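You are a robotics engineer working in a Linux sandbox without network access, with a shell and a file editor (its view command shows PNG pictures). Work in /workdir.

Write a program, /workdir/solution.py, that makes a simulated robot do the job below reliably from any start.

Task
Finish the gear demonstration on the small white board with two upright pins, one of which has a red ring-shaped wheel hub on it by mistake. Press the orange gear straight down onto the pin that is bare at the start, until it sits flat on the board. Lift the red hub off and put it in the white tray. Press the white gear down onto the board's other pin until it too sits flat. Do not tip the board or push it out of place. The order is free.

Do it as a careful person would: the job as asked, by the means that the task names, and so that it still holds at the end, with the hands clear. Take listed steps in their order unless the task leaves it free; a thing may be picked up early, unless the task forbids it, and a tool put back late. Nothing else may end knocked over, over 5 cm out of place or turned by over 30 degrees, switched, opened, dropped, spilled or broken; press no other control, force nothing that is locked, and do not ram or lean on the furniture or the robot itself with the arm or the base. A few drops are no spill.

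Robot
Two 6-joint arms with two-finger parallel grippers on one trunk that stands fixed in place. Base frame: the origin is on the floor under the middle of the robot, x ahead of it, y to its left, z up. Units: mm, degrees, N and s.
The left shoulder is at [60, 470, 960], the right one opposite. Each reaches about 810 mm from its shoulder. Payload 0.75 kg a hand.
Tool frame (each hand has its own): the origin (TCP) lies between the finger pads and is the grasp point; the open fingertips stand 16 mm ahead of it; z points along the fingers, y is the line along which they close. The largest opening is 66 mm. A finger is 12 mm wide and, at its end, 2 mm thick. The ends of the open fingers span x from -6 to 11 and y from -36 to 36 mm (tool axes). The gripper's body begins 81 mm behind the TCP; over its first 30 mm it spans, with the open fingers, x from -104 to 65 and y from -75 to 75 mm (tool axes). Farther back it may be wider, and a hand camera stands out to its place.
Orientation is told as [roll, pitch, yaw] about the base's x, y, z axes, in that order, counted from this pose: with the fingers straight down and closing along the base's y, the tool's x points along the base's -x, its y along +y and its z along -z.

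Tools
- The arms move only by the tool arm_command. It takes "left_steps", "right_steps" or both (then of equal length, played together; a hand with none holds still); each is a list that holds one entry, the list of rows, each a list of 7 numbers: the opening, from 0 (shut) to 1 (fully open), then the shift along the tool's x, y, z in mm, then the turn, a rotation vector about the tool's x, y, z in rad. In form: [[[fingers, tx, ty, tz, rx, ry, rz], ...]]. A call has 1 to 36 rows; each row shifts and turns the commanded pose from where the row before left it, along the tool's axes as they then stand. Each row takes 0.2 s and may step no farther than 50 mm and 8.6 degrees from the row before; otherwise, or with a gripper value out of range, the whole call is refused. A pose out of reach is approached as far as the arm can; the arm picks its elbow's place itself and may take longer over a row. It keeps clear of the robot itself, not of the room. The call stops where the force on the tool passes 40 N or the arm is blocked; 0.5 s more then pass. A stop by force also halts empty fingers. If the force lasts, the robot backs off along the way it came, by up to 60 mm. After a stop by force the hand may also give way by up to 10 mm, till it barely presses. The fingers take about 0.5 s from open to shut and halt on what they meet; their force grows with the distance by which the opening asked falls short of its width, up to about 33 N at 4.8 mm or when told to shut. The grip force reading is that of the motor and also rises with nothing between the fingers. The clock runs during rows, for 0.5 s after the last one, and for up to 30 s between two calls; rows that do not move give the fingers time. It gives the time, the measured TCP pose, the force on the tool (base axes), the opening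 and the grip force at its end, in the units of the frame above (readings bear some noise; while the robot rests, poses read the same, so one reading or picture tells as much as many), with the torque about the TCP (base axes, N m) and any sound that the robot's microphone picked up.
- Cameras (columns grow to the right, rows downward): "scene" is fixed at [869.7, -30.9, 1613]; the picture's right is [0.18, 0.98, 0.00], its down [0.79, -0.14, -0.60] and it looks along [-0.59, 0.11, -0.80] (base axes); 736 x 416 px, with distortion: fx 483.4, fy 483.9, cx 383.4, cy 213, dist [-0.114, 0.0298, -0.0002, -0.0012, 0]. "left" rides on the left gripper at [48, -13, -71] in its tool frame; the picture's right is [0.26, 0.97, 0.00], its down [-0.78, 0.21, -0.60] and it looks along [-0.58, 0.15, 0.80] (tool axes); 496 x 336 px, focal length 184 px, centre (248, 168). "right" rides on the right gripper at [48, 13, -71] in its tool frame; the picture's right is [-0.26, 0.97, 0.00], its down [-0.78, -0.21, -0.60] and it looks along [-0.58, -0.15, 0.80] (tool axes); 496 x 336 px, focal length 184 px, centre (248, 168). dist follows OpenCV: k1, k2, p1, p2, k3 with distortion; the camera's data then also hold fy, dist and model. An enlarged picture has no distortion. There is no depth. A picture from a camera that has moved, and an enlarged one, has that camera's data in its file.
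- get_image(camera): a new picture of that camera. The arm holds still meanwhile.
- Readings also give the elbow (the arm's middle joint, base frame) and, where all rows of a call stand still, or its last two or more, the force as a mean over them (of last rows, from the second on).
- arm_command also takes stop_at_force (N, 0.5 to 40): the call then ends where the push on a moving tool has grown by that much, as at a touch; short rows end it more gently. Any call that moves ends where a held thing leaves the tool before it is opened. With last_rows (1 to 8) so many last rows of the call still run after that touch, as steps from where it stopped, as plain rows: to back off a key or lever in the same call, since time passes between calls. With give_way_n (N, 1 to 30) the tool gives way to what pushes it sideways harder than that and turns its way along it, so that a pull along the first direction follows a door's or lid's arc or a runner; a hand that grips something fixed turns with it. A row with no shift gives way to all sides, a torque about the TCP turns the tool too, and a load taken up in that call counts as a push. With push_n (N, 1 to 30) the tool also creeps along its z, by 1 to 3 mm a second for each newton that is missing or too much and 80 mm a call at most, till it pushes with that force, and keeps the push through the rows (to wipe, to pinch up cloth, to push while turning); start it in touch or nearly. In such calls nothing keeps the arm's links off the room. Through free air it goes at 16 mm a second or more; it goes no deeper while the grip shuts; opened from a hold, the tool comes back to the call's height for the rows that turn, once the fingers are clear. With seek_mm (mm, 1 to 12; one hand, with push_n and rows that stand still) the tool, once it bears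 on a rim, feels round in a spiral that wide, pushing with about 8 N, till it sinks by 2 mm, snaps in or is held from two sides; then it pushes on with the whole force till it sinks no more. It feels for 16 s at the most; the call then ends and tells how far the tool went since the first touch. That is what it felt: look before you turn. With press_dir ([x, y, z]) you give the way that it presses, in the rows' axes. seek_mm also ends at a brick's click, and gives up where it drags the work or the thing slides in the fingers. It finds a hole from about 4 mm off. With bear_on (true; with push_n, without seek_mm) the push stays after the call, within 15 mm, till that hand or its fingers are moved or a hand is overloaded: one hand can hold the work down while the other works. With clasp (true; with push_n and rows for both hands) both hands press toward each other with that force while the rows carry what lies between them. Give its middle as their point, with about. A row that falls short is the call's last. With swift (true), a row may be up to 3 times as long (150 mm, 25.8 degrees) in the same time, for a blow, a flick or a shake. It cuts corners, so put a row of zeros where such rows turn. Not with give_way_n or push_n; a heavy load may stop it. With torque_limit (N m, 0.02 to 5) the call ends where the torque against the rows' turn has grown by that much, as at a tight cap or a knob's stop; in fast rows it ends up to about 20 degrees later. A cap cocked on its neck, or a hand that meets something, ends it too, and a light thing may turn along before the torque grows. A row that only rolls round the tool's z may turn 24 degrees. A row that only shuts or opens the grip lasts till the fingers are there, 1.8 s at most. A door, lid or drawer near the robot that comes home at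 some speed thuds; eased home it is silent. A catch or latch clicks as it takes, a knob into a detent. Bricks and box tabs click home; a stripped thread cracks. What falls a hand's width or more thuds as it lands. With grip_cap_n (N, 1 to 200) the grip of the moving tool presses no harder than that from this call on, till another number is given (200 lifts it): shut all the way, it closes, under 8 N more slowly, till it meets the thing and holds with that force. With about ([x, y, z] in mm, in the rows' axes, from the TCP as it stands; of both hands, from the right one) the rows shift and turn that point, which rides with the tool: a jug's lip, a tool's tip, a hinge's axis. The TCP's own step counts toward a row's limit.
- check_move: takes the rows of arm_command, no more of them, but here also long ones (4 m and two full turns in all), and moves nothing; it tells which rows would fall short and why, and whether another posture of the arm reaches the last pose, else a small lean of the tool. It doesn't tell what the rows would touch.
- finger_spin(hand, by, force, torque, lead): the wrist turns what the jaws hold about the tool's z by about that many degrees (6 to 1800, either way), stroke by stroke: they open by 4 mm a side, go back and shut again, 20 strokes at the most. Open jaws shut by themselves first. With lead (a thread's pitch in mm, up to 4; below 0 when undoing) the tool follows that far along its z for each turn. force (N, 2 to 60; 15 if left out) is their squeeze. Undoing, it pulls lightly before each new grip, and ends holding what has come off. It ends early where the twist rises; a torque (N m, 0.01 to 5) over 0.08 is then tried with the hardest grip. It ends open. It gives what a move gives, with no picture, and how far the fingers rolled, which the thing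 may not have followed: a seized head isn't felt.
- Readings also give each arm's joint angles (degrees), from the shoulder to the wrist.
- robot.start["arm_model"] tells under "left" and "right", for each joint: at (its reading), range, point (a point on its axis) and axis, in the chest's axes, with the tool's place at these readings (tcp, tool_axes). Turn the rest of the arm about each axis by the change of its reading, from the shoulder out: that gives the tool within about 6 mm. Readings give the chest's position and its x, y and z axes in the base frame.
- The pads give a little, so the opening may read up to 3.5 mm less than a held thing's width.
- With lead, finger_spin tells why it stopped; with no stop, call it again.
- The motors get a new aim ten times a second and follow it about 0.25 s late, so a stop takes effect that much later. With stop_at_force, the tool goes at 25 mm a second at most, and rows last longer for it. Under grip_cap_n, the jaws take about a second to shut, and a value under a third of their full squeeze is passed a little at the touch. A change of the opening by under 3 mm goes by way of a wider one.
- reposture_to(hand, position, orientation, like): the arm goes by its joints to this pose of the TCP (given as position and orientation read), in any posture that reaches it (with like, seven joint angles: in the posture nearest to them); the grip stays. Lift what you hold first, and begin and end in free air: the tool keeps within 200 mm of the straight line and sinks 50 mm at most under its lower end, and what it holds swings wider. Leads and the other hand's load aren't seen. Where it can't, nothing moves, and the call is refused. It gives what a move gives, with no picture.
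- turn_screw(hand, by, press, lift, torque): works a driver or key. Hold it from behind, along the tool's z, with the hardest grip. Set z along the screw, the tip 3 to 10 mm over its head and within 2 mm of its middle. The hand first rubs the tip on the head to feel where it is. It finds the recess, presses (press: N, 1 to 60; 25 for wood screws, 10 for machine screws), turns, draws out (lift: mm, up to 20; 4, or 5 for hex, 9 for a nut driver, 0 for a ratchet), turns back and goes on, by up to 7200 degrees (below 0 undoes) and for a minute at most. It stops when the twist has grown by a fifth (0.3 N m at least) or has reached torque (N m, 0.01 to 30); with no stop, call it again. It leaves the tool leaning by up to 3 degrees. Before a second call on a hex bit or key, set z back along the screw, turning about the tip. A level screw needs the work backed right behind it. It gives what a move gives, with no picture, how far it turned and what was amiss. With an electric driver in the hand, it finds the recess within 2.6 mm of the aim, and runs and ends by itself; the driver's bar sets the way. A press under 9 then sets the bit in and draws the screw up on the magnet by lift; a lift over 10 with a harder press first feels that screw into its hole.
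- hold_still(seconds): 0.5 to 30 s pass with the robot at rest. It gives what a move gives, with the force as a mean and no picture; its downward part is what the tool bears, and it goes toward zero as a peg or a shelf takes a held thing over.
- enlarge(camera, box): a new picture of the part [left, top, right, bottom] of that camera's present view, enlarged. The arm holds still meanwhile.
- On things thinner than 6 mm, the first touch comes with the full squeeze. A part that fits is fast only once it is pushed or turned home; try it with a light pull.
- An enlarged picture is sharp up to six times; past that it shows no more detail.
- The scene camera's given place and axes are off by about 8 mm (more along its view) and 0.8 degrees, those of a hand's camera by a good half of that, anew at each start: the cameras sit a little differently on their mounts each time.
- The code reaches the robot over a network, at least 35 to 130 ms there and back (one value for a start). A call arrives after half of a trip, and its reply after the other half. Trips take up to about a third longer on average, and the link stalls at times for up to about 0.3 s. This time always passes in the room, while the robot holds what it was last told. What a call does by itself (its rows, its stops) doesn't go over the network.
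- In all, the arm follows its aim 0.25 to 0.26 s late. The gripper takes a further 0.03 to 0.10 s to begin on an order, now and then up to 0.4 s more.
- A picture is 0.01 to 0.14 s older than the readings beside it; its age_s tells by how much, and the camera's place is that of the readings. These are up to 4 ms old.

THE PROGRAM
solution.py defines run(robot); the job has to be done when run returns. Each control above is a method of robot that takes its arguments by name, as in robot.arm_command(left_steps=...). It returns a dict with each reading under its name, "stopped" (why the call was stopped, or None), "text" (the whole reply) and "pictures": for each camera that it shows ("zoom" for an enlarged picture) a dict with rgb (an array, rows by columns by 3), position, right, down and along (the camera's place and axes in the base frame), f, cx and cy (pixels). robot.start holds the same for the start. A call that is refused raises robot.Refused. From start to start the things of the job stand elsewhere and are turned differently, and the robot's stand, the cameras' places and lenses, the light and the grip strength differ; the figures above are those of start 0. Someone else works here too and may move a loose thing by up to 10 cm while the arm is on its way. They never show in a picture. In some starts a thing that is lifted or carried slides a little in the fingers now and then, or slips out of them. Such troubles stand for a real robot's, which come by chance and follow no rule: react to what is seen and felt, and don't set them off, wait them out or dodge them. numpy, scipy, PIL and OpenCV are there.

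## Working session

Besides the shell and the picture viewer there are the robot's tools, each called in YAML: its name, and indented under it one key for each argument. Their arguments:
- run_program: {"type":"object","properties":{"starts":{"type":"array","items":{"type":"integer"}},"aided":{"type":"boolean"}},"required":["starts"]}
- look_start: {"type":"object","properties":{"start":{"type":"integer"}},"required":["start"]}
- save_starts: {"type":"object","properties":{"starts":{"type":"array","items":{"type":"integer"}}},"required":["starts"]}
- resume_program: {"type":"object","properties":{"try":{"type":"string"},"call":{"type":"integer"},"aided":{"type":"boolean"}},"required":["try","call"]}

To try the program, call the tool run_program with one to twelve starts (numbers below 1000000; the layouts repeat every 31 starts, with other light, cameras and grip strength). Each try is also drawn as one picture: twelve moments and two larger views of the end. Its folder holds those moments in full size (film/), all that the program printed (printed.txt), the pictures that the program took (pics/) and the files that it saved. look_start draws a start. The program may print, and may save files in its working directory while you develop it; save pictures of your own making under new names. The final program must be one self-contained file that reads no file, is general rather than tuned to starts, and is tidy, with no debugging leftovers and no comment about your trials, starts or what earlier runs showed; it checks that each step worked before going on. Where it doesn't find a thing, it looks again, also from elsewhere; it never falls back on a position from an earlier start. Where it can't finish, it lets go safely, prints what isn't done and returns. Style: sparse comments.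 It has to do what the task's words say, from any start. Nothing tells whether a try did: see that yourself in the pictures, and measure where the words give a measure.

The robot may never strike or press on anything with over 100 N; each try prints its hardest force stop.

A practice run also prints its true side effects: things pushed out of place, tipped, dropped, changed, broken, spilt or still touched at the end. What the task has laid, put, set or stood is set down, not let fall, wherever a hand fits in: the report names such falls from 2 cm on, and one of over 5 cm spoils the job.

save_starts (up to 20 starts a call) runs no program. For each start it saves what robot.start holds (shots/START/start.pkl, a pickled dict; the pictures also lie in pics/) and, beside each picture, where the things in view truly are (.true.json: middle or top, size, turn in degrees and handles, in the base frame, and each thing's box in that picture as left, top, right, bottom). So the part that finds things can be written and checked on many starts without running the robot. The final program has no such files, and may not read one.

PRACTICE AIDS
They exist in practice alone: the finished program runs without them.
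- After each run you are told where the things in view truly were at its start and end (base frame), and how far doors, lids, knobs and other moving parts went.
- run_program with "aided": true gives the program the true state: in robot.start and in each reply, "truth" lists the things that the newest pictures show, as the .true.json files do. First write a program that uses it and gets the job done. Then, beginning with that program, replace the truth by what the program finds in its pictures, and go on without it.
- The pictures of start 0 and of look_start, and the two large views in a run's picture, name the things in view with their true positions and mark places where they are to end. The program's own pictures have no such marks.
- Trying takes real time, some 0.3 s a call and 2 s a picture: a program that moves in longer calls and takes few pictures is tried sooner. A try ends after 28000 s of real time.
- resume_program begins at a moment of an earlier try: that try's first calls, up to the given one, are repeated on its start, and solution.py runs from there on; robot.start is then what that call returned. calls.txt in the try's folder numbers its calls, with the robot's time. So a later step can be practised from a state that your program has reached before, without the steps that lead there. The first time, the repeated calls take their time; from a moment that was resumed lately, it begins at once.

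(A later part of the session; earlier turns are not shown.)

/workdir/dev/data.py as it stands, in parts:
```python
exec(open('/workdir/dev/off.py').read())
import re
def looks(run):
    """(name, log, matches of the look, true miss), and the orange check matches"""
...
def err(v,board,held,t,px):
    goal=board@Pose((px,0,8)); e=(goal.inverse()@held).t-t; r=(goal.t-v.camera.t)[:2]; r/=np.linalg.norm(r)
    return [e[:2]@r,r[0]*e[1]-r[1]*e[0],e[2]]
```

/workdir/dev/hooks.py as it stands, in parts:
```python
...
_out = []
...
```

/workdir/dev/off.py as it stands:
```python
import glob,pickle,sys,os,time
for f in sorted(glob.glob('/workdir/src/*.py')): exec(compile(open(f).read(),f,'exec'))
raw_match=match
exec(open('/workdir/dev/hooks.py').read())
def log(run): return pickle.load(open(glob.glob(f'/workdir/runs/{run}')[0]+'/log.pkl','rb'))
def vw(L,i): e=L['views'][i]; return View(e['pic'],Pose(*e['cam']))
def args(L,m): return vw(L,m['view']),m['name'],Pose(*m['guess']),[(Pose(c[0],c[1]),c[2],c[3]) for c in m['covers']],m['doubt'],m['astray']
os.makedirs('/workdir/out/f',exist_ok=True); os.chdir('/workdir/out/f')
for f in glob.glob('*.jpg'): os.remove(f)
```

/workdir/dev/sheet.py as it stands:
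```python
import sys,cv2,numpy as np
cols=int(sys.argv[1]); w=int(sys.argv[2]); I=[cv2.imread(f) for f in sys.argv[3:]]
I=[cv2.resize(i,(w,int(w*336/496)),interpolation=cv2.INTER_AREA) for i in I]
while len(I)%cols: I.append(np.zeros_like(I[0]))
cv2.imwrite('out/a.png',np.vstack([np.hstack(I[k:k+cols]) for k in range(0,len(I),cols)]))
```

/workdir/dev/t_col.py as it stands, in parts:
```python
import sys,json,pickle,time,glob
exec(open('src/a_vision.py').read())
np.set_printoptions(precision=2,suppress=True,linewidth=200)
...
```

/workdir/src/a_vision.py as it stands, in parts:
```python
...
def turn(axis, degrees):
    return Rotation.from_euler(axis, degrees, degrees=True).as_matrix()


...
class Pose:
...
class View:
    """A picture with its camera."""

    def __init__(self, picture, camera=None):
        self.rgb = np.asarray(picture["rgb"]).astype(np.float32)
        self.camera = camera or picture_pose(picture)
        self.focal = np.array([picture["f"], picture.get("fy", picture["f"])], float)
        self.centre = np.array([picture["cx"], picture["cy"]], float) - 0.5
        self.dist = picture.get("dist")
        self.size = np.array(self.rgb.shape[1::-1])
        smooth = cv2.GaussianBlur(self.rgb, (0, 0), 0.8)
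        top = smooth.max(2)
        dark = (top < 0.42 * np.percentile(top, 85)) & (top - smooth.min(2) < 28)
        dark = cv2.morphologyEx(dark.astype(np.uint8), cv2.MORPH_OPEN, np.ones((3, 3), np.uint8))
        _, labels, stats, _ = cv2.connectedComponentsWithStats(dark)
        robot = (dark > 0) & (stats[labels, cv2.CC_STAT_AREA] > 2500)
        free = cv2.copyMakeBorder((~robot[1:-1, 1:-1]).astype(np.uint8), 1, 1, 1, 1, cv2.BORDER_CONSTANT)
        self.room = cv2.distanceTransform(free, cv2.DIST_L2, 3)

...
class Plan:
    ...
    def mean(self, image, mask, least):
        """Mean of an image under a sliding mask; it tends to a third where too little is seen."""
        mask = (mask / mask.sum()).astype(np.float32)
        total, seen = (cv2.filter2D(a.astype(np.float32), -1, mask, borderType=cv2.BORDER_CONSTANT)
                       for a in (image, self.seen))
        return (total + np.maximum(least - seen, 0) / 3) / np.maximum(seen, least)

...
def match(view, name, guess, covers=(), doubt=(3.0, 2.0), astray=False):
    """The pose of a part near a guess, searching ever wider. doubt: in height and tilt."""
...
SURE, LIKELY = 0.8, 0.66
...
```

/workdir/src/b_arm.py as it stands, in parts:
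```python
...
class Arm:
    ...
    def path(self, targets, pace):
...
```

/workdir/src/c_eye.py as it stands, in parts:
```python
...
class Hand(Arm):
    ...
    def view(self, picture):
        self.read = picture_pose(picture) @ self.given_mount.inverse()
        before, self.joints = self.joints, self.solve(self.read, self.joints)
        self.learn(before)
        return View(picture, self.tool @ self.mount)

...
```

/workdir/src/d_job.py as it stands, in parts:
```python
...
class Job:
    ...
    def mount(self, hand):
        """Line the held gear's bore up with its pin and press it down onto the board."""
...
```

View /workdir/out/a.png

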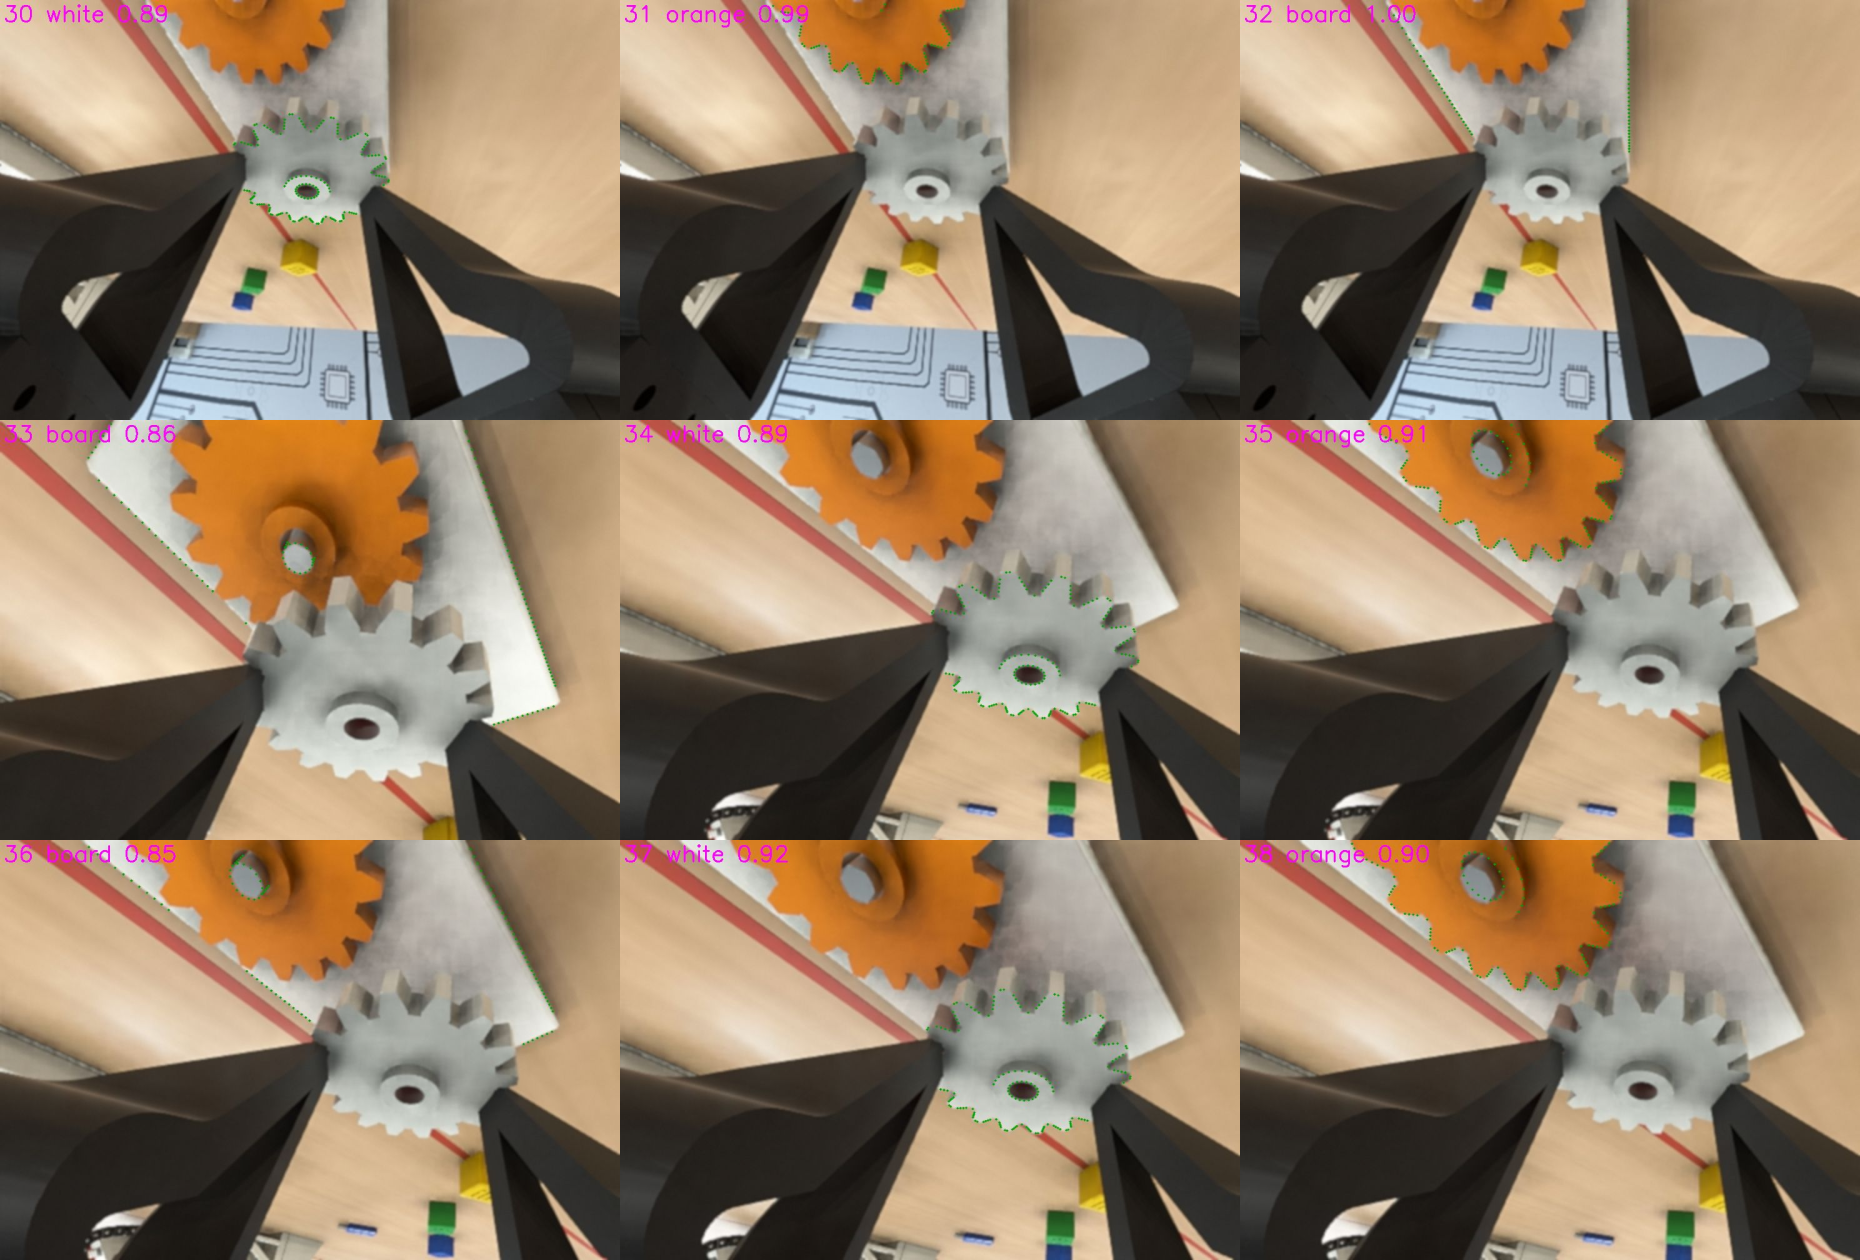

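```bash
cd /workdir && cat dev/list.py && python dev/list.py | cut -c1-200 | head -40; cat dev/reach.py
```

```text
import json,pickle,numpy as np,cv2
ims=[]
for s in range(31):
    t=json.load(open(f'shots/{s}/pics/000_scene.true.json'))
    d=pickle.load(open(f'shots/{s}/start.pkl','rb'))
    print(s,'L',d['left_position'],'R',d['right_position'],'chest',d['chest position'],'cam',d['pictures']['scene']['position'], d['arm_model']['left']['point'][1])
    for x in t['things']:
        if 'drawer' in x['name']: continue
        if 'pin' in x['name'] or 'white sorting' in x['name']: print('    ',x['name'],x.get('top'),end=''); continue
        print('    ',x['name'],x.get('centre'),x.get('size'),x.get('yaw'),end='')
    print()
    ims.append(d['pictures']['scene']['rgb'][...,::-1])
for k in range(0,31,8):
    g=ims[k:k+8]
    while len(g)<8: g.append(np.zeros_like(ims[0]))
    cv2.imwrite(f'out/sheet{k//8}.png',np.vstack([np.hstack(g[i:i+2]) for i in range(0,8,2)]))
0 L [303.8, 183.0, 1077.2] R [282.6, -64.3, 1076.3] chest [-0.0, -0.2, 959.8] cam [ 869.7  -30.9 1613. ] [60.0, 470.0, 0.0]
     bored gear [468.0, 84.0, 904.0] [50.0, 50.0, 9.0] -20.0     first gear pin [533.0, 170.0, 908.0]     wheel hub [591.0, 166.0, 913.0] [52.0, 52.0, 11.0] 0.0     white sorting tray [553.0, -70.0, 9
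1 L [261.5, 126.5, 1077.0] R [266.0, -115.6, 1077.7] chest [0.0, 0.0, 960.0] cam [ 898.2  -95.2 1580.2] [60.0, 470.0, 0.0]
     bored gear [379.0, -4.0, 904.0] [50.0, 50.0, 9.0] -139.0     first gear pin [485.0, 70.0, 908.0]     wheel hub [543.0, 66.0, 913.0] [52.0, 52.0, 11.0] 0.0     white sorting tray [505.0, -170.0, 9
2 L [333.1, 253.6, 1078.1] R [278.1, -82.4, 1076.8] chest [-0.1, 0.1, 960.1] cam [ 945.5  177.9 1504. ] [60.0, 470.0, 0.0]
     bored gear [433.0, -4.0, 904.0] [50.0, 50.0, 9.0] -126.0     first gear pin [465.0, 120.0, 908.0]     wheel hub [523.0, 116.0, 913.0] [52.0, 52.0, 11.0] 0.0     white sorting tray [485.0, -120.0,
3 L [292.5, 200.8, 1111.2] R [286.0, -46.2, 1076.3] chest [0.0, -0.0, 960.0] cam [ 723.9 -258.5 1651.5] [60.0, 470.0, 0.0]
     bored gear [351.0, 79.0, 904.0] [50.0, 50.0, 9.0] -68.0     first gear pin [450.0, 105.0, 908.0]     wheel hub [508.0, 101.0, 913.0] [52.0, 52.0, 11.0] 0.0     white sorting tray [470.0, -135.0, 
4 L [286.3, 209.0, 1140.7] R [362.3, -674.4, 1068.6] chest [-0.1, -0.2, 959.9] cam [ 667.1 -929.5 1614.7] [60.0, 470.0, 0.0]
     bored gear [504.0, 6.0, 904.0] [50.0, 50.0, 9.0] 53.0     first gear pin [531.0, 120.0, 908.0]     wheel hub [589.0, 116.0, 913.0] [52.0, 52.0, 11.0] 0.0     white sorting tray [551.0, -120.0, 90
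5 L [325.8, 263.1, 1078.7] R [287.2, -42.7, 1075.7] chest [-0.0, 0.1, 960.2] cam [ 680.8  503.1 1636.1] [60.0, 470.0, 0.0]
     bored gear [400.0, 120.0, 904.0] [50.0, 50.0, 9.0] 13.0     first gear pin [497.0, 170.0, 908.0]     wheel hub [555.0, 166.0, 913.0] [52.0, 52.0, 11.0] 0.0     white sorting tray [517.0, -70.0, 9
6 L [377.0, 286.7, 1078.1] R [282.0, -68.0, 1075.8] chest [0.2, -0.0, 960.1] cam [ 762.2 -338.  1540.4] [60.0, 470.0, 0.0]
     bored gear [490.0, 45.0, 904.0] [50.0, 50.0, 9.0] -64.0     first gear pin [530.0, 170.0, 908.0]     wheel hub [588.0, 166.0, 913.0] [52.0, 52.0, 11.0] 0.0     white sorting tray [550.0, -70.0, 9
7 L [305.1, 180.2, 1078.0] R [278.5, -80.6, 1077.1] chest [-0.1, 0.1, 960.1] cam [ 502.8  473.7 1621.1] [60.0, 470.0, 0.0]
     bored gear [416.0, -40.0, 904.0] [50.0, 50.0, 9.0] 36.0     first gear pin [450.0, 67.0, 908.0]     wheel hub [508.0, 63.0, 913.0] [52.0, 52.0, 11.0] 0.0     white sorting tray [470.0, -173.0, 90
8 L [349.4, 230.8, 1077.1] R [281.8, -67.2, 1076.7] chest [-0.0, 0.0, 960.0] cam [ 988.2  225.4 1470. ] [60.0, 470.0, 0.0]
     bored gear [453.0, 25.0, 904.0] [50.0, 50.0, 9.0] 53.0     first gear pin [500.0, 133.0, 908.0]     wheel hub [558.0, 130.0, 913.0] [52.0, 52.0, 11.0] 0.0     white sorting tray [520.0, -107.0, 9
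9 L [372.0, 254.6, 1077.3] R [285.4, -52.2, 1075.6] chest [-0.1, -0.3, 960.1] cam [1216.9  170.4 1802.6] [60.0, 470.0, 0.0]
     bored gear [391.0, 66.0, 904.0] [50.0, 50.0, 9.0] 146.0     first gear pin [516.0, 170.0, 908.0]     wheel hub [574.0, 166.0, 913.0] [52.0, 52.0, 11.0] 0.0     white sorting tray [536.0, -70.0, 9
10 L [336.9, 248.1, 1077.1] R [282.5, -65.3, 1076.1] chest [0.1, -0.1, 960.1] cam [ 576.9  562.3 1548.3] [60.0, 470.0, 0.0]
     bored gear [517.0, 38.0, 904.0] [50.0, 50.0, 9.0] 7.0     first gear pin [541.0, 170.0, 908.0]     wheel hub [599.0, 166.0, 913.0] [52.0, 52.0, 11.0] 0.0     white sorting tray [561.0, -70.0, 903
11 L [303.6, 183.4, 1077.6] R [274.1, -94.5, 1077.0] chest [-0.2, -0.1, 960.0] cam [ 627.4  409.6 1594.7] [60.0, 470.0, 0.0]
     bored gear [397.0, -66.0, 904.0] [50.0, 50.0, 9.0] 161.0     first gear pin [452.0, 70.0, 908.0]     wheel hub [510.0, 66.0, 913.0] [52.0, 52.0, 11.0] 0.0     white sorting tray [472.0, -170.0, 9
12 L [267.7, 232.1, 1169.8] R [396.2, -470.1, 1037.0] chest [-0.1, -0.1, 959.9] cam [ 960.9  167.5 1538. ] [60.0, 470.0, 0.0]
     bored gear [334.0, 52.0, 904.0] [50.0, 50.0, 9.0] 69.0     first gear pin [317.0, 170.0, 908.0]     wheel hub [375.0, 166.0, 913.0] [52.0, 52.0, 11.0] 0.0     white sorting tray [337.0, -70.0, 90
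13 L [271.2, 228.5, 1152.1] R [280.0, -75.7, 1076.8] chest [-0.0, -0.1, 960.2] cam [ 950.9  266.  1545.7] [60.0, 470.0, 0.0]
     bored gear [471.0, 52.0, 904.0] [50.0, 50.0, 9.0] -11.0     first gear pin [542.0, 170.0, 908.0]     wheel hub [600.0, 166.0, 913.0] [52.0, 52.0, 11.0] 0.0     white sorting tray [562.0, -70.0, 9
14 L [308.2, 283.0, 1166.9] R [283.1, -63.1, 1076.6] chest [-0.0, 0.0, 960.0] cam [ 881.4  204.8 1597.9] [60.0, 470.0, 0.0]
     bored gear [431.0, 66.0, 904.0] [50.0, 50.0, 9.0] 116.0     first gear pin [513.0, 170.0, 908.0]     wheel hub [571.0, 166.0, 913.0] [52.0, 52.0, 11.0] 0.0     white sorting tray [533.0, -70.0, 9
15 L [350.5, 229.1, 1077.7] R [373.7, -655.4, 1060.3] chest [-0.1, -0.1, 960.0] cam [1079.7  144.9 1656. ] [60.0, 470.0, 0.0]
     bored gear [529.0, 34.0, 904.0] [50.0, 50.0, 9.0] -85.0     first gear pin [500.0, 162.0, 908.0]     wheel hub [558.0, 158.0, 913.0] [52.0, 52.0, 11.0] 0.0     white sorting tray [520.0, -78.0, 9
16 L [267.6, 111.1, 1077.1] R [276.3, -88.0, 1076.6] chest [0.1, -0.0, 959.9] cam [ 663.8 -248.1 1685.5] [60.0, 470.0, 0.0]
     bored gear [344.0, -57.0, 904.0] [50.0, 50.0, 9.0] 3.0     first gear pin [409.0, 70.0, 908.0]     wheel hub [467.0, 66.0, 913.0] [52.0, 52.0, 11.0] 0.0     white sorting tray [429.0, -170.0, 903
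17 L [298.1, 191.1, 1116.9] R [370.8, -661.0, 1063.8] chest [-0.0, 0.0, 960.0] cam [  85.3 -809.1 1736.2] [60.0, 470.0, 0.0]
     bored gear [428.0, 22.0, 904.0] [50.0, 50.0, 9.0] 62.0     first gear pin [392.0, 120.0, 908.0]     wheel hub [450.0, 116.0, 913.0] [52.0, 52.0, 11.0] 0.0     white sorting tray [412.0, -120.0, 9
18 L [349.7, 230.5, 1078.2] R [287.7, -36.9, 1075.4] chest [-0.1, 0.0, 959.7] cam [ 502.7 -552.9 1432. ] [60.0, 470.0, 0.0]
     bored gear [476.0, 70.0, 904.0] [50.0, 50.0, 9.0] 109.0     first gear pin [541.0, 170.0, 908.0]     wheel hub [599.0, 166.0, 913.0] [52.0, 52.0, 11.0] 0.0     white sorting tray [561.0, -70.0, 9
19 L [266.8, 115.3, 1076.9] R [274.2, -94.8, 1077.0] chest [0.0, 0.0, 960.0] cam [ 697.2 -510.1 1481.5] [60.0, 470.0, 0.0]
     bored gear [465.0, -18.0, 904.0] [50.0, 50.0, 9.0] -80.0     first gear pin [465.0, 70.0, 908.0]     wheel hub [523.0, 66.0, 913.0] [52.0, 52.0, 11.0] 0.0     white sorting tray [485.0, -170.0, 9
import json,numpy as np
S={'L':np.array([60,470]),'R':np.array([60,-470])}
def tilt(p,arm,z=935,lim=585):
    r=np.linalg.norm(np.array(p[:2])-S[arm])
    for t in range(0,80):
        a=np.radians(t)
        if np.hypot(r-200*np.sin(a),z+200*np.cos(a)-960)<lim: return t
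    return 99
for s in range(31):
    t=json.load(open(f'shots/{s}/pics/000_scene.true.json'))['things']
    g=sorted([x['centre'] for x in t if x['name']=='bored gear'],key=lambda c:c[1])
    D={x['name']:x.get('centre',x.get('top')) for x in t}
    tr=np.array(D['white sorting tray'])
    P=dict(org=g[0],p1=D['first gear pin'],wht=g[1],p2=D['second gear pin'],tray=tr,traynear=tr+[-35,10,0])
    print(s,'  '.join(f"{k} {tilt(p,'L'):2d}/{tilt(p,'R'):2d}" for k,p in P.items()), ' org-tray gap',round(g[0][1]-25-(tr[1]+60)), 'org-board', round(D['gear board'][1]-40-25-g[0][1]), 'wht-board',round(g[1][1]-25-40-D['gear board'][1]))
```

```bash
cd /workdir && grep -v TRUE runs/018_start109/trace.txt | cut -c1-170 | sed -n '38,90p'
```

```text
  32.8   #9 board q 0.96 s 0.09 [437.99  69.01 900.13] yaw 0.9 tilt 0.18 d [-0.2 -0.2  0.1] 0.1s
  32.8   OVER board True load-goal [-0.08 -0.26 24.18] tilt 0.15 held [ 4.64  0.32 19.73] rise -1.2 [-1.41  0.15  0.26]
  35.6      l n10 tool [405.5  69.9 949. ] cmd-read [ 0.7 -3.1  8. ] F [0.4 0.4 3.9] w 48.4 settle err [ 0.71 -0.78 -0.11] [-0.2 -0.  -0.1]
  35.6   #10 orange q 0.83 s 0.18 [408.34  67.91 928.81] yaw 25.9 tilt 0.24 d [ 0.  0. -0.] 0.0s
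  35.6   #11 board q 0.95 s 0.08 [438.29  68.9  899.98] yaw 0.9 tilt 0.09 d [ 0.3  0.1 -0. ] 0.1s
  35.6   OVER board True load-goal [ 0.02 -0.58 20.8 ] tilt 0.17 held [ 4.64  0.33 19.74] rise -1.2 [-1.49  0.17  0.3 ]
  37.5      l n5 tool [404.7  70.  940.7] cmd-read [ 1.4 -2.6  8.5] F [ 1.1 -1.7  7.1] w 48.4
  39.4      l n7 tool [404.5  70.7 928.1] cmd-read [ 2.1 -2.4  6.8] F [-1.1  2.1  8.1] w 48.4
  39.4 RELEASE left
  41.4      l n4 tool [404.8  70.9 928.2] cmd-read [ 1.8 -2.6  6.7] F [ 0.2  2.1 -0.2] w 56.2
  43.0      l n5 tool [406.   69.2 952.8] cmd-read [ 1.6 -3.7 32.6] F [ 1.5 -2.1 -8.3] w 56.2 move err [ 1.2 -1.7  2.6] [-0.3 -0.  -0.3]
  43.0 CHECK left orange
  44.8      l n6 tool [ 427.4   82.  1030.6] cmd-read [ 1.5 -0.9 13. ] F [-16.5  15.9  -9.6] w 66.1 move err [ 0.89  0.5  -1.48] [0.1 0.  0.2]
  44.8   #12 board q 0.94 s 0.06 [437.59  69.78 899.42] yaw 0.1 tilt 0.41 d [-0.7  0.8 -0.6] 0.1s
  44.8   #13 orange q 0.98 s 0.16 [406.83  69.01 907.44] yaw 25.2 tilt 0.12 d [ 0.2  0.4 -0.6] 0.0s
  44.8   in_place orange True [-0.74  0.26  0.  ] yaw 25.0 tilt 0.00
  44.8 BRING hub
  44.8 LOCATE left hub
  44.8 SEARCH left hub
  46.4      l n4 tool [457.9  77.2 976.7] cmd-read [ 4.4 -2.6 14.5] F [-16.6  15.9  -4.8] w 66.1 move err [ 1.03  0.37 -1.18] [ 0.3 -0.2 -0. ]
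  46.4   #14 hub q 0.92 s 0.13 [465.61  65.07 908.21] yaw -0.2 tilt 0.28 d [ 3.3 -6.4  0.2] 0.1s
  48.6      l n5 tool [ 430.   105.3 1076.8] cmd-read [-4.5  3.5 32.2] F [ 5.5 -4.5 -4.1] w 66.1 move err [ 1.68 -0.02  0.96] [-0.1 -0.   0.4]
  51.0      l n9 tool [ 320.6  398.9 1092.1] cmd-read [-3.7  1.1  7.3] F [10.7 -3.4  4. ] w 66.1 move err [-0.3  -1.22  2.05] [ 0.3  0.4 -0.2]
  51.0 LOCATE right hub
  51.0 SEARCH right hub
  55.0      r n17 tool [445.5  36.6 968.9] cmd-read [ 0.8  5.2 17.6] F [-15.7 -20.8  -4.8] w 66.1 move err [ 0.3  -1.83 -2.26] [-0.   0.1 -0.2]
  55.0 calibrate right True [-1.72 -1.41  1.63]
  55.0   #15 hub q 0.96 s 0.14 [466.98  66.05 906.7 ] yaw -0.1 tilt 2.18 d [ 1.3  0.6 -1.3] 0.0s
  57.0      r n5 tool [ 422.8    8.4 1060.5] cmd-read [-3.6 -1.6 40.7] F [ 0.9  0.1 -8.9] w 66.1 move err [-0.26 -1.92  1.7 ] [-0.1  0.   0. ]
  60.0      r n12 tool [ 321.2 -397.8 1091.6] cmd-read [-3.  -3.7  6.4] F [12.7  4.6  5.8] w 66.1 move err [0.3  2.32 1.64] [-0.6 -0.1 -0. ]
  60.0 LOCATE left hub
  60.0 SEARCH left hub
  63.4      l n14 tool [463.5  71.7 976.4] cmd-read [ 1.6 -3.9 14.6] F [-18.8  18.1  -7.6] w 66.1 move err [-0.2   1.19 -1.53] [-0.3  0.2  0.2]
  63.4   #16 hub q 0.96 s 0.11 [465.45  65.53 907.94] yaw -0.4 tilt 0.01 d [-3.7  0.4 -0.1] 0.1s
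  65.3      l n5 tool [ 432.4  103.2 1077.3] cmd-read [-3.1  2.8 32. ] F [ 0.8 -0.2 -8. ] w 66.1 move err [0.1  0.1  1.91] [-0.   0.  -0.3]
  67.7      l n9 tool [ 321.7  399.3 1092.7] cmd-read [-3.2  1.6  6.8] F [12.1 -3.5  4.7] w 66.1 move err [ 0.8  -0.82  2.71] [ 0.3 -0.2 -0. ]
  67.7 LOCATE right hub
  67.7 SEARCH right hub
  71.7      r n17 tool [448.5  34.1 967.6] cmd-read [ 2.4  5.7 18.7] F [-14.9 -19.2  -2.7] w 66.1 move err [ 3.46 -4.45 -3.52] [ 0.3  0.2 -0.2]
  71.7   #17 hub q 0.97 s 0.14 [468.88  65.55 908.2 ] yaw -0.4 tilt 0.02 d [3.4 0.  0.2] 0.1s
  73.6      r n5 tool [ 428.4    5.2 1058.4] cmd-read [-0.5 -3.7 41.2] F [-1.8 -1.6 -9.9] w 66.1 move err [ 0.72 -1.56  1.82] [-0.  -0.1  0. ]
  76.6      r n12 tool [ 322.6 -400.  1092.4] cmd-read [-3.7 -2.3  6.8] F [13.6  5.2  7.3] w 66.1 move err [1.7  0.12 2.43] [-0.4 -0.3 -0.1]
  76.6 LOCATE left hub
  76.6 SEARCH left hub
  80.0      l n14 tool [464.4  73.1 975.2] cmd-read [ 1.3 -4.2 14. ] F [-18.7  18.   -7.4] w 66.1 move err [ 0.95  2.16 -2.68] [0.  0.1 0.3]
  80.0   #18 hub q 0.95 s 0.11 [465.61  65.62 908.17] yaw -0.7 tilt 0.09 d [-3.3  0.1  0.2] 0.0s
  81.8      l n5 tool [ 430.7  105.3 1074.5] cmd-read [-2.7  3.1 32.4] F [-0.3  0.6 -8.7] w 66.1 move err [-0.35 -1.19  0.29] [-0.2  0.2 -0.5]
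  84.2      l n9 tool [ 323.   399.4 1093.3] cmd-read [-4.2  2.1  6.8] F [ 9.9 -4.1  4.1] w 66.1 move err [ 2.1  -0.72  3.33] [ 0.4  0.  -0.1]
  84.2 LOCATE right hub
  84.2 SEARCH right hub
  88.2      r n17 tool [445.4  36.5 967.2] cmd-read [ 2.9  5.2 18.7] F [-14.4 -20.3  -2.9] w 66.1 move err [ 0.18 -2.04 -3.93] [-0.1  0.1  0.1]
  88.2   #19 hub q 0.94 s 0.14 [469.09  65.44 908.34] yaw -0.7 tilt 0.02 d [ 3.4 -0.1  0.3] 0.1s
  90.0      r n5 tool [ 424.2   10.  1057.8] cmd-read [-0.3 -4.9 42. ] F [ -0.6  -0.9 -10.1] w 66.1 move err [-0.54  0.5   1.08] [0.  0.  0.4]
```

```bash
cd /workdir && grep -n -A8 "def unload" src_v*/b_arm.py; grep -n "unload" src_v*/d_job.py; for r in runs/016* runs/017* runs/018*; do echo "$r"; grep -B12 -A7 RELEASE $r/trace.txt | grep -E " [lr] n|board|RELEASE" | grep -v -E "#|OVER" | grep -B2 -A3 RELEASE | grep -v "^--" | sed -E 's/ +/ /g; s/cmd-read//; s/move err.*//' | awk '/RELEASE/{print p; getline a; print a; getline b; if (a ~ /TRUE/) print b; next}{p=$0}' ; done | cut -c1-120 | sed -n '60,140p'
```

```text
src_v1/b_arm.py:138:    def unload(self):
src_v1/b_arm.py-139-        """Stay put, but stop pressing."""
src_v1/b_arm.py-140-        self.send([self.forward(self.joints + self.sag + 0.5 * self.play * DEAD_BAND)[0]] * 2)
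src_v1/b_arm.py-141-
src_v1/b_arm.py-142-    def grip(self, opening, rows=4):
src_v1/b_arm.py-143-        self.opening = opening
src_v1/b_arm.py-144-        self.send([self.command] * rows)
--
src_v2/b_arm.py:151:    def unload(self):
src_v2/b_arm.py-152-        """Stay put, but stop pressing."""
src_v2/b_arm.py-153-        self.send([self.aim(self.joints, 0.5 * self.play)] * 2)
src_v2/b_arm.py-154-
src_v2/b_arm.py-155-    def grip(self, opening, rows=4):
src_v2/b_arm.py-156-        self.opening = opening
src_v2/b_arm.py-157-        self.send([self.command] * rows)
src_v1/d_job.py:283:        hand.unload()
src_v2/d_job.py:283:        hand.unload()
 142.6 l n2 tool [590.1 172.1 928.7]  [ 4.9 -1.8 20.2] F [-10.6 5.4 -0.3] w 48.1
runs/017_start35
 44.9 l n8 tool [528.3 124. 930.2]  [ 1.9 -3.4 8.1] F [ 4. -3.1 8. ] w 48.0
 46.5 l n4 tool [527.7 124.1 928.2]  [ 2.5 -3.5 10.1] F [ 1.2 -1.4 6.4] w 56.9
 67.2 l n3 tool [453.2 1.1 923.1]  [ 0.7 -2.6 8.2] F [ 5.9 -7. 10.8] w 50.5
 68.6 l n4 tool [452.1 1.8 919.8]  [ 1.8 -3.3 11.5] F [ 3.4 -3.3 5.8] w 58.6
 97.2 r n3 tool [ 546.2 -116.2 927.9]  [-0.5 2.1 3.3] F [11.2 8.4 14.5] w 50.1
 98.8 r n4 tool [ 545.5 -116.4 924. ]  [0.2 2.3 7.2] F [-2.7 -3.9 4.8] w 59.8
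 181.2 l n7 tool [583.8 124.4 928.7]  [ 1.4 -2.9 8.4] F [ 4.9 -3.1 9.5] w 48.5
 181.2 TRUE gear board (557.0, 119.0, 913.0, 0.0, 0)
 182.8 l n4 tool [583.7 124.6 927.4]  [ 1.5 -3.1 9.7] F [ 7.4 -5.6 8.3] w 57.8
runs/018_start100
 44.8 l n8 tool [447.1 60.8 928.7]  [ 2.8 -1.4 8.6] F [ 3.9 -3.3 9. ] w 48.7
 46.4 l n4 tool [447.2 61. 927.5]  [ 2.7 -1.6 9.8] F [ 1.3 -0.1 6.8] w 56.6
 67.4 l n3 tool [380.6 -35.1 923.8]  [ 2.1 -1.2 6.4] F [ 8.4 -13.9 13.7] w 50.0
 68.9 l n4 tool [380.4 -34.7 920.5]  [ 2.3 -1.6 9.7] F [-0.4 -0.3 6.1] w 59.1
 101.2 r n3 tool [ 465.8 -167.5 924.8]  [1.1 1.1 4.1] F [ 4.4 4.5 13.6] w 50.5
 102.8 r n4 tool [ 465.3 -167.8 921.4]  [1.6 1.4 7.5] F [-1.5 -0.1 5.4] w 59.5
 137.4 l n7 tool [507.8 61.4 929.7]  [ 0.9 -2.7 9.4] F [ 7.2 -6.3 10.5] w 48.1
 137.4 TRUE gear board (478.0, 64.0, 913.0, -1.0, 0)
 138.9 l n4 tool [508.1 61.8 927.4]  [ 0.6 -3.1 11.7] F [10.5 -8.9 10.6] w 57.1
runs/018_start101
 56.6 l n7 tool [498.3 132.4 934.5]  [ 2.3 -2.1 9.8] F [ 3.2 -1.6 6.3] w 47.9
 58.2 l n4 tool [498.1 132.2 933.8]  [ 2.5 -1.9 10.5] F [ 2. -1.4 5.6] w 56.7
 81.0 l n3 tool [441.7 25.1 923.2]  [ 0.3 -2.1 7.1] F [-13.7 17.1 3.6] w 50.3
 82.5 l n4 tool [439.5 23.3 919.2]  [ 2.5 -0.3 11.1] F [-5.2 5.5 4.2] w 59.3
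 110.6 r n3 tool [ 520.1 -110.4 926.3]  [2. 2.1 5. ] F [ 3.6 3. 10.3] w 50.4
 112.1 r n4 tool [ 519.5 -110.9 922.4]  [2.6 2.6 8.9] F [2.5 1.9 7.8] w 58.6
 146.3 l n7 tool [556.9 131.8 930. ]  [ 1.5 -3.6 9.9] F [-16.5 10.3 0.1] w 47.9
 146.3 TRUE gear board (529.0, 131.0, 913.0, 0.0, 0)
 147.8 l n4 tool [556.9 131.6 926.7]  [ 1.5 -3.4 13.2] F [-8.6 6.1 1.2] w 57.0
runs/018_start102
 60.8 l n8 tool [517.1 172.3 930.1]  [ 1.5 -2.4 7.4] F [ 8.9 -4.4 12.3] w 48.2
 62.3 l n4 tool [516. 172. 926.7]  [ 2.6 -2.1 10.8] F [-4.5 2.7 1.7] w 56.9
 89.4 l n3 tool [395. 33.1 922.7]  [ 0.8 -1.5 5.9] F [ 7.8 -8.8 13.2] w 50.4
 91.0 l n4 tool [393.5 33.9 919.6]  [ 2.3 -2.3 9. ] F [ 4.1 -5.5 9.7] w 59.1
 123.0 r n3 tool [540.1 -72.9 925.7]  [0.4 1.8 6.4] F [12.3 9.3 11.9] w 50.3
 124.5 r n4 tool [539.6 -73.8 922.3]  [0.9 2.7 9.8] F [-9.1 -7.8 1.1] w 59.3
 169.3 l n4 tool [385.9 61.1 931.2]  [ 2.3 -2.1 0.9] F [ 0.5 1. 12.8] w 47.7
 170.9 l n4 tool [384.8 60.9 925.7]  [ 3.4 -1.9 6.4] F [ 3.7 -2.7 10.3] w 56.5
 211.7 l n7 tool [573.9 168.6 930.2]  [ 1.6 -2.6 11. ] F [18.2 -8.7 11.6] w 47.8
 213.2 l n4 tool [572.6 168.5 927.5]  [ 2.9 -2.5 13.7] F [ 8.8 -4.3 5.8] w 56.8
runs/018_start103
 36.3 l n8 tool [536.8 162.9 928.4]  [ 2.1 -1.8 8.6] F [ 5.1 -2.2 7.8] w 48.6
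 36.3 TRUE gear board (570.0, 167.0, 913.0, 0.0, 0)
 37.8 l n4 tool [537. 162.7 927.3]  [ 1.9 -1.6 9.7] F [ 5.9 -5. 8.8] w 56.4
 61.7 l n3 tool [461.1 29.6 920.1]  [ 1. -2.7 8.2] F [ 4.3 -4.1 9.2] w 50.8
 63.3 l n4 tool [461.1 29.7 918.3]  [ 1. -2.8 10. ] F [-1.1 1. 5.5] w 59.3
 95.7 r n3 tool [554.8 -73. 928.9]  [0.2 1.5 5.9] F [ 8.8 6.9 10.9] w 50.5
 98.1 r n4 tool [554.7 -72.7 929. ]  [0.3 1.2 5.8] F [ 0.5 2. -0.1] w 59.3
 152.0 l n6 tool [595.6 160.7 929.8]  [ 3. -0.2 17.6] F [ 24.1 -12.3 12.4] w 48.7
 153.5 l n4 tool [596.1 161.5 929. ]  [ 2.5 -1. 18.4] F [ 4.8 -1.4 2.1] w 56.4
runs/018_start104
 150.4 l n8 tool [454.9 74.2 927.6]  [ 2.1 -1.9 5.5] F [ 4.9 -4.7 8.7] w 48.2
 151.8 l n4 tool [454.6 73.9 926.4]  [ 2.4 -1.6 6.7] F [ 0.9 -0.1 5.8] w 56.1
 174.3 l n3 tool [394.8 -36.1 923.6]  [ 0. -0.1 5. ] F [ 12.5 -15.4 15.4] w 50.3
 175.9 l n4 tool [393.5 -35.6 919.9]  [ 1.3 -0.6 8.7] F [ 1.8 -2.9 6.6] w 59.2
 205.9 r n3 tool [ 472.8 -166. 925.3]  [0.6 0.8 1.6] F [ 5.1 4.2 13.8] w 50.4
 208.1 r n4 tool [ 472.4 -166.3 925.5]  [1. 1.1 1.4] F [-5.3 -3.8 -2.4] w 59.5
 258.3 l n8 tool [514.1 75.2 928.2]  [ 1.4 -2.1 6.9] F [ 6.8 -4.7 9.3] w 48.1
 258.3 TRUE gear board (482.0, 62.0, 913.0, 0.0, 0)
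 259.9 l n4 tool [513.7 75.4 927. ]  [ 1.8 -2.3 8.1] F [ 3.9 -2.5 6.2] w 56.9
runs/018_start107
 38.1 l n8 tool [513.7 165.5 927. ]  [ 1.6 -2.8 7.4] F [ 8.2 -5.6 10.5] w 48.5
 38.1 TRUE gear board (544.0, 170.0, 913.0, -1.0, 0)
 39.7 l n4 tool [513.1 165.5 925.9]  [ 2.2 -2.8 8.5] F [-8.1 6.7 1.6] w 56.6
 61.3 l n3 tool [426.5 41.2 922.5]  [ 1.8 -3.2 6.4] F [1.1 0.4 9.6] w 50.4
 63.0 l n4 tool [426.3 41.9 920. ]  [ 2. -3.9 8.9] F [ 3.8 -2.8 8. ] w 59.3
 92.3 r n3 tool [533.7 -69.6 927.8]  [0.4 0.9 5.1] F [13.1 10.6 13.8] w 50.6
 93.9 r n4 tool [532.6 -70.2 923.7]  [1.5 1.5 9.2] F [2.3 1.4 5.6] w 59.3
 132.9 l n2 tool [570.8 162.4 928.9]  [ 2.6 -1.5 8.6] F [ 8.5 -4.6 9.9] w 47.8
 134.6 l n4 tool [570.1 162.8 926.2]  [ 3.3 -1.9 11.3] F [ 6.2 -4. 8. ] w 56.8
runs/018_start108
 42.1 l n8 tool [498.6 167.3 928.8]  [ 1.5 -2. 6.8] F [ 2.7 -3.7 9.4] w 47.9
 42.1 TRUE gear board (530.0, 161.0, 913.0, 0.0, 0)
 44.1 l n4 tool [498.2 167.7 928.6]  [ 1.9 -2.4 7. ] F [-4. 3.1 -1.7] w 57.0
 67.7 l n3 tool [452. 53. 924.4]  [ 2.3 -0.3 6.6] F [ 9.6 -10.6 13.3] w 50.5
 69.1 l n4 tool [451. 54.1 920.5]  [ 3.3 -1.4 10.5] F [ 1.7 -2.5 4.3] w 58.6
 99.9 r n3 tool [515.7 -82.5 923.7]  [ 1.2 -0.9 3.8] F [ 7.5 7.1 10.1] w 50.7
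 101.5 r n4 tool [514.2 -82.1 921.7]  [ 2.7 -1.3 5.8] F [1.9 3. 5.8] w 58.4
 146.8 l n8 tool [557.7 162.8 929.2]  [ 1.3 -3.2 11.3] F [13.1 -6. 10.8] w 48.6
```

```bash
cd /workdir && cp -r src src_v3 && python - <<'EOF'
import re
def sub(path, old, new, count=1):
    s=open(path).read()
    assert s.count(old)>=1, (path, old)
    assert count!=1 or s.count(old)==1, (path, old, s.count(old))
    open(path,'w').write(s.replace(old,new))
A,B,C,D=['src/'+n for n in ('a_vision.py','b_arm.py','c_eye.py','d_job.py')]
sub(A,'''    """A picture with its camera."""

    def __init__(self, picture, camera=None):''','''    """A picture with its camera. room: each pixel's distance from the dark robot."""

    def __init__(self, picture, camera=None, robot_side=None):''')
sub(A,'''(top - smooth.min(2) < 28)
''','''(top - smooth.min(2) < 28)
        if robot_side is not None:
            rays = (np.indices(self.size).T - self.centre) / self.focal
            dark &= rays @ robot_side[:2] + robot_side[2] > 0
''')
sub(C,'''        return View(picture, self.tool @ self.mount)''','''        return View(picture, self.tool @ self.mount, GRIPPER_SIDE @ self.mount.R)''')
sub(C,'''its camera

def enclose''','''its camera

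GRIPPER_SIDE = turn("y", -20) @ [-1, 0, 0]  # the camera sees its own gripper only on this side of itself


def enclose''')
sub('dev/off.py',"return View(e['pic'],Pose(*e['cam']))","return View(e['pic'],Pose(*e['cam']),GRIPPER_SIDE@(e['tool'][1].T@e['cam'][1]))")
EOF
cat > dev/t_eval.py <<'EOF'
exec(open('/workdir/dev/data.py').read())
from multiprocessing import Pool
print(GRIPPER_SIDE)
def one(run):
    G,out,chk=looks(run); res=[]
    for name,ms,t,px in out:
        m=ms[-1]
        if m['name']!='board': continue
        a=args(G,m); f=raw_match(*a); e=err(a[0],f.pose,Pose(*ms[0]['fit']),t,px)
        res.append((run,m['n'],name,f.quality,f.spread,*e))
    return res
runs=[os.path.basename(r) for p in sys.argv[1:] for r in sorted(glob.glob('/workdir/runs/'+p))]
R=sum(Pool(4).map(one,runs),[])
for r in R:
    if r[3]<0.76 or r[4]>0.5 or np.hypot(r[5],r[6])>1.4 or abs(r[7])>2: print(*r[:3],np.array(r[3:]))
for name in('orange','white'):
    X=np.array([r[3:] for r in R if r[2]==name and r[4]<1 and r[3]>LIKELY]); print(name,len(X),X.mean(0),X.std(0))
EOF
nproc; python dev/t_eval.py '016*' '017*' '018*'
```

```text
2
[-0.94  0.   -0.34]
016_start13 35 white [ 0.87  0.34  2.82 -1.24  0.32]
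016_start13 38 white [ 0.9   0.29  1.54 -0.51 -1.14]
016_start17 13 orange [ 0.89  0.09 -1.72 -1.55 -0.19]
016_start17 41 orange [ 0.84  0.06  1.18 -2.43  2.4 ]
016_start17 43 orange [ 0.86  0.07  1.04 -1.18  1.18]
016_start22 52 white [ 0.98  0.19  1.76  0.09 -0.46]
016_start22 55 white [ 0.98  0.17  1.85  0.04 -0.24]
016_start22 59 white [ 1.    2.63  1.99  0.57 -0.34]
016_start22 63 white [ 1.    0.63  0.95  0.16 -0.36]
016_start22 70 white [ 0.82  0.14  1.85 -0.39 -0.01]
016_start22 73 white [ 0.96  0.18  1.28  0.57 -0.82]
016_start22 86 white [ 0.85  0.22  1.49  0.26 -0.5 ]
016_start30 36 white [ 0.78  0.14  0.17  3.76 -1.26]
016_start30 42 white [ 0.8   0.14  1.56 -0.36 -1.28]
017_start35 41 white [ 0.85  0.11  1.4   0.35 -0.02]
017_start35 51 white [ 0.72  0.4  -0.71  0.38 -0.1 ]
017_start35 57 white [ 0.75  0.24  0.46 -0.02  0.25]
017_start35 60 white [ 0.84  0.25  1.65 -0.83 -0.54]
018_start100 32 white [ 1.   29.79  0.33  1.22 -0.03]
018_start101 44 white [ 0.88  1.91  3.82 -0.15 -2.68]
018_start101 51 white [ 0.84  0.11 -1.29  0.66  0.03]
018_start102 36 white [1.   2.55 0.3  0.79 0.3 ]
018_start102 40 white [ 0.71  0.3   0.99 -0.75 -0.1 ]
018_start102 49 white [ 0.73 29.94 -2.75  3.04  5.59]
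018_start103 33 white [ 1.    2.45  0.63 -1.01  0.68]
018_start104 12 orange [ 0.81  0.17 -2.76 -0.95  0.21]
018_start104 14 orange [ 0.94  0.16 -2.56 -0.94  0.58]
018_start104 16 orange [ 0.85  0.15 -2.76 -1.21 -0.32]
018_start104 22 orange [ 0.84  0.13 -3.94 -2.05 -0.55]
018_start104 28 orange [ 0.83  0.13 -2.27  0.6   0.02]
018_start104 32 orange [ 0.82  0.13 -2.89 -1.05  0.46]
018_start104 75 white [ 0.75  0.14  0.33  0.22 -0.1 ]
018_start104 78 white [ 0.69  0.15 -0.55  0.22 -0.27]
018_start104 81 white [ 0.69  0.15 -0.09 -0.46 -0.37]
018_start107 31 white [0.97 2.29 1.15 0.87 0.26]
018_start107 35 white [0.93 0.19 0.37 1.63 0.4 ]
018_start108 38 white [ 1.   29.99 -0.58 -0.19 -0.3 ]
018_start108 42 white [ 0.74  0.13 -0.25 -0.67  0.06]
018_start108 45 white [ 0.76  0.15 -0.57  1.38  0.36]
018_start108 48 white [ 0.75  0.12 -0.74  1.02  0.31]
orange 74 [ 0.93  0.09  0.13 -0.09 -0.31] [0.05 0.03 1.03 0.59 0.57]
white 71 [ 0.87  0.19  0.5   0.12 -0.33] [0.09 0.1  0.77 0.73 0.48]
```

```bash
cd /workdir && cat > dev/t_show.py <<'EOF'
exec(open('/workdir/dev/off.py').read())
for a in sys.argv[1:]:
    run,ns=a.split(':'); G=log(run); M={m['n']:m for m in G['matches']}
    for n in ns.split(','):
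        A=args(G,M[int(n)]); match(*A); print(run,n,_out[-1])
EOF
python dev/t_show.py 018_start104:12,16,78 018_start101:44 018_start108:42 018_start102:40 && python dev/sheet.py 2 930 out/f/*.jpg
```

```text
018_start104 12    0.0   #1 board q 0.81 s 0.17 [492.85  87.34 900.07] yaw 6.2 tilt 0.17 d [ 0.  -0.4  0.1] 0.1s
018_start104 16    0.0   #2 board q 0.85 s 0.15 [493.12  87.45 900.37] yaw 6.2 tilt 0.00 d [-0.   0.2  0.4] 0.1s
018_start104 78    0.0   #3 board q 0.69 s 0.15 [488.43  71.64 899.74] yaw 4.7 tilt 0.15 d [ 0.7  0.9 -0.3] 1.9s
018_start101 44    0.0   #4 board q 0.88 s 1.91 [527.09 132.46 902.11] yaw 3.9 tilt 1.29 d [-2.2 -0.1  2.1] 0.1s
018_start108 42    0.0   #5 board q 0.74 s 0.13 [531.02 163.15 900.77] yaw -1.9 tilt 1.14 d [1.  0.1 0.8] 1.7s
018_start102 40    0.0   #6 board q 0.71 s 0.30 [539.15 179.04 897.7 ] yaw -2.9 tilt 5.46 d [-0.7  0.9 -2.3] 1.6s
```

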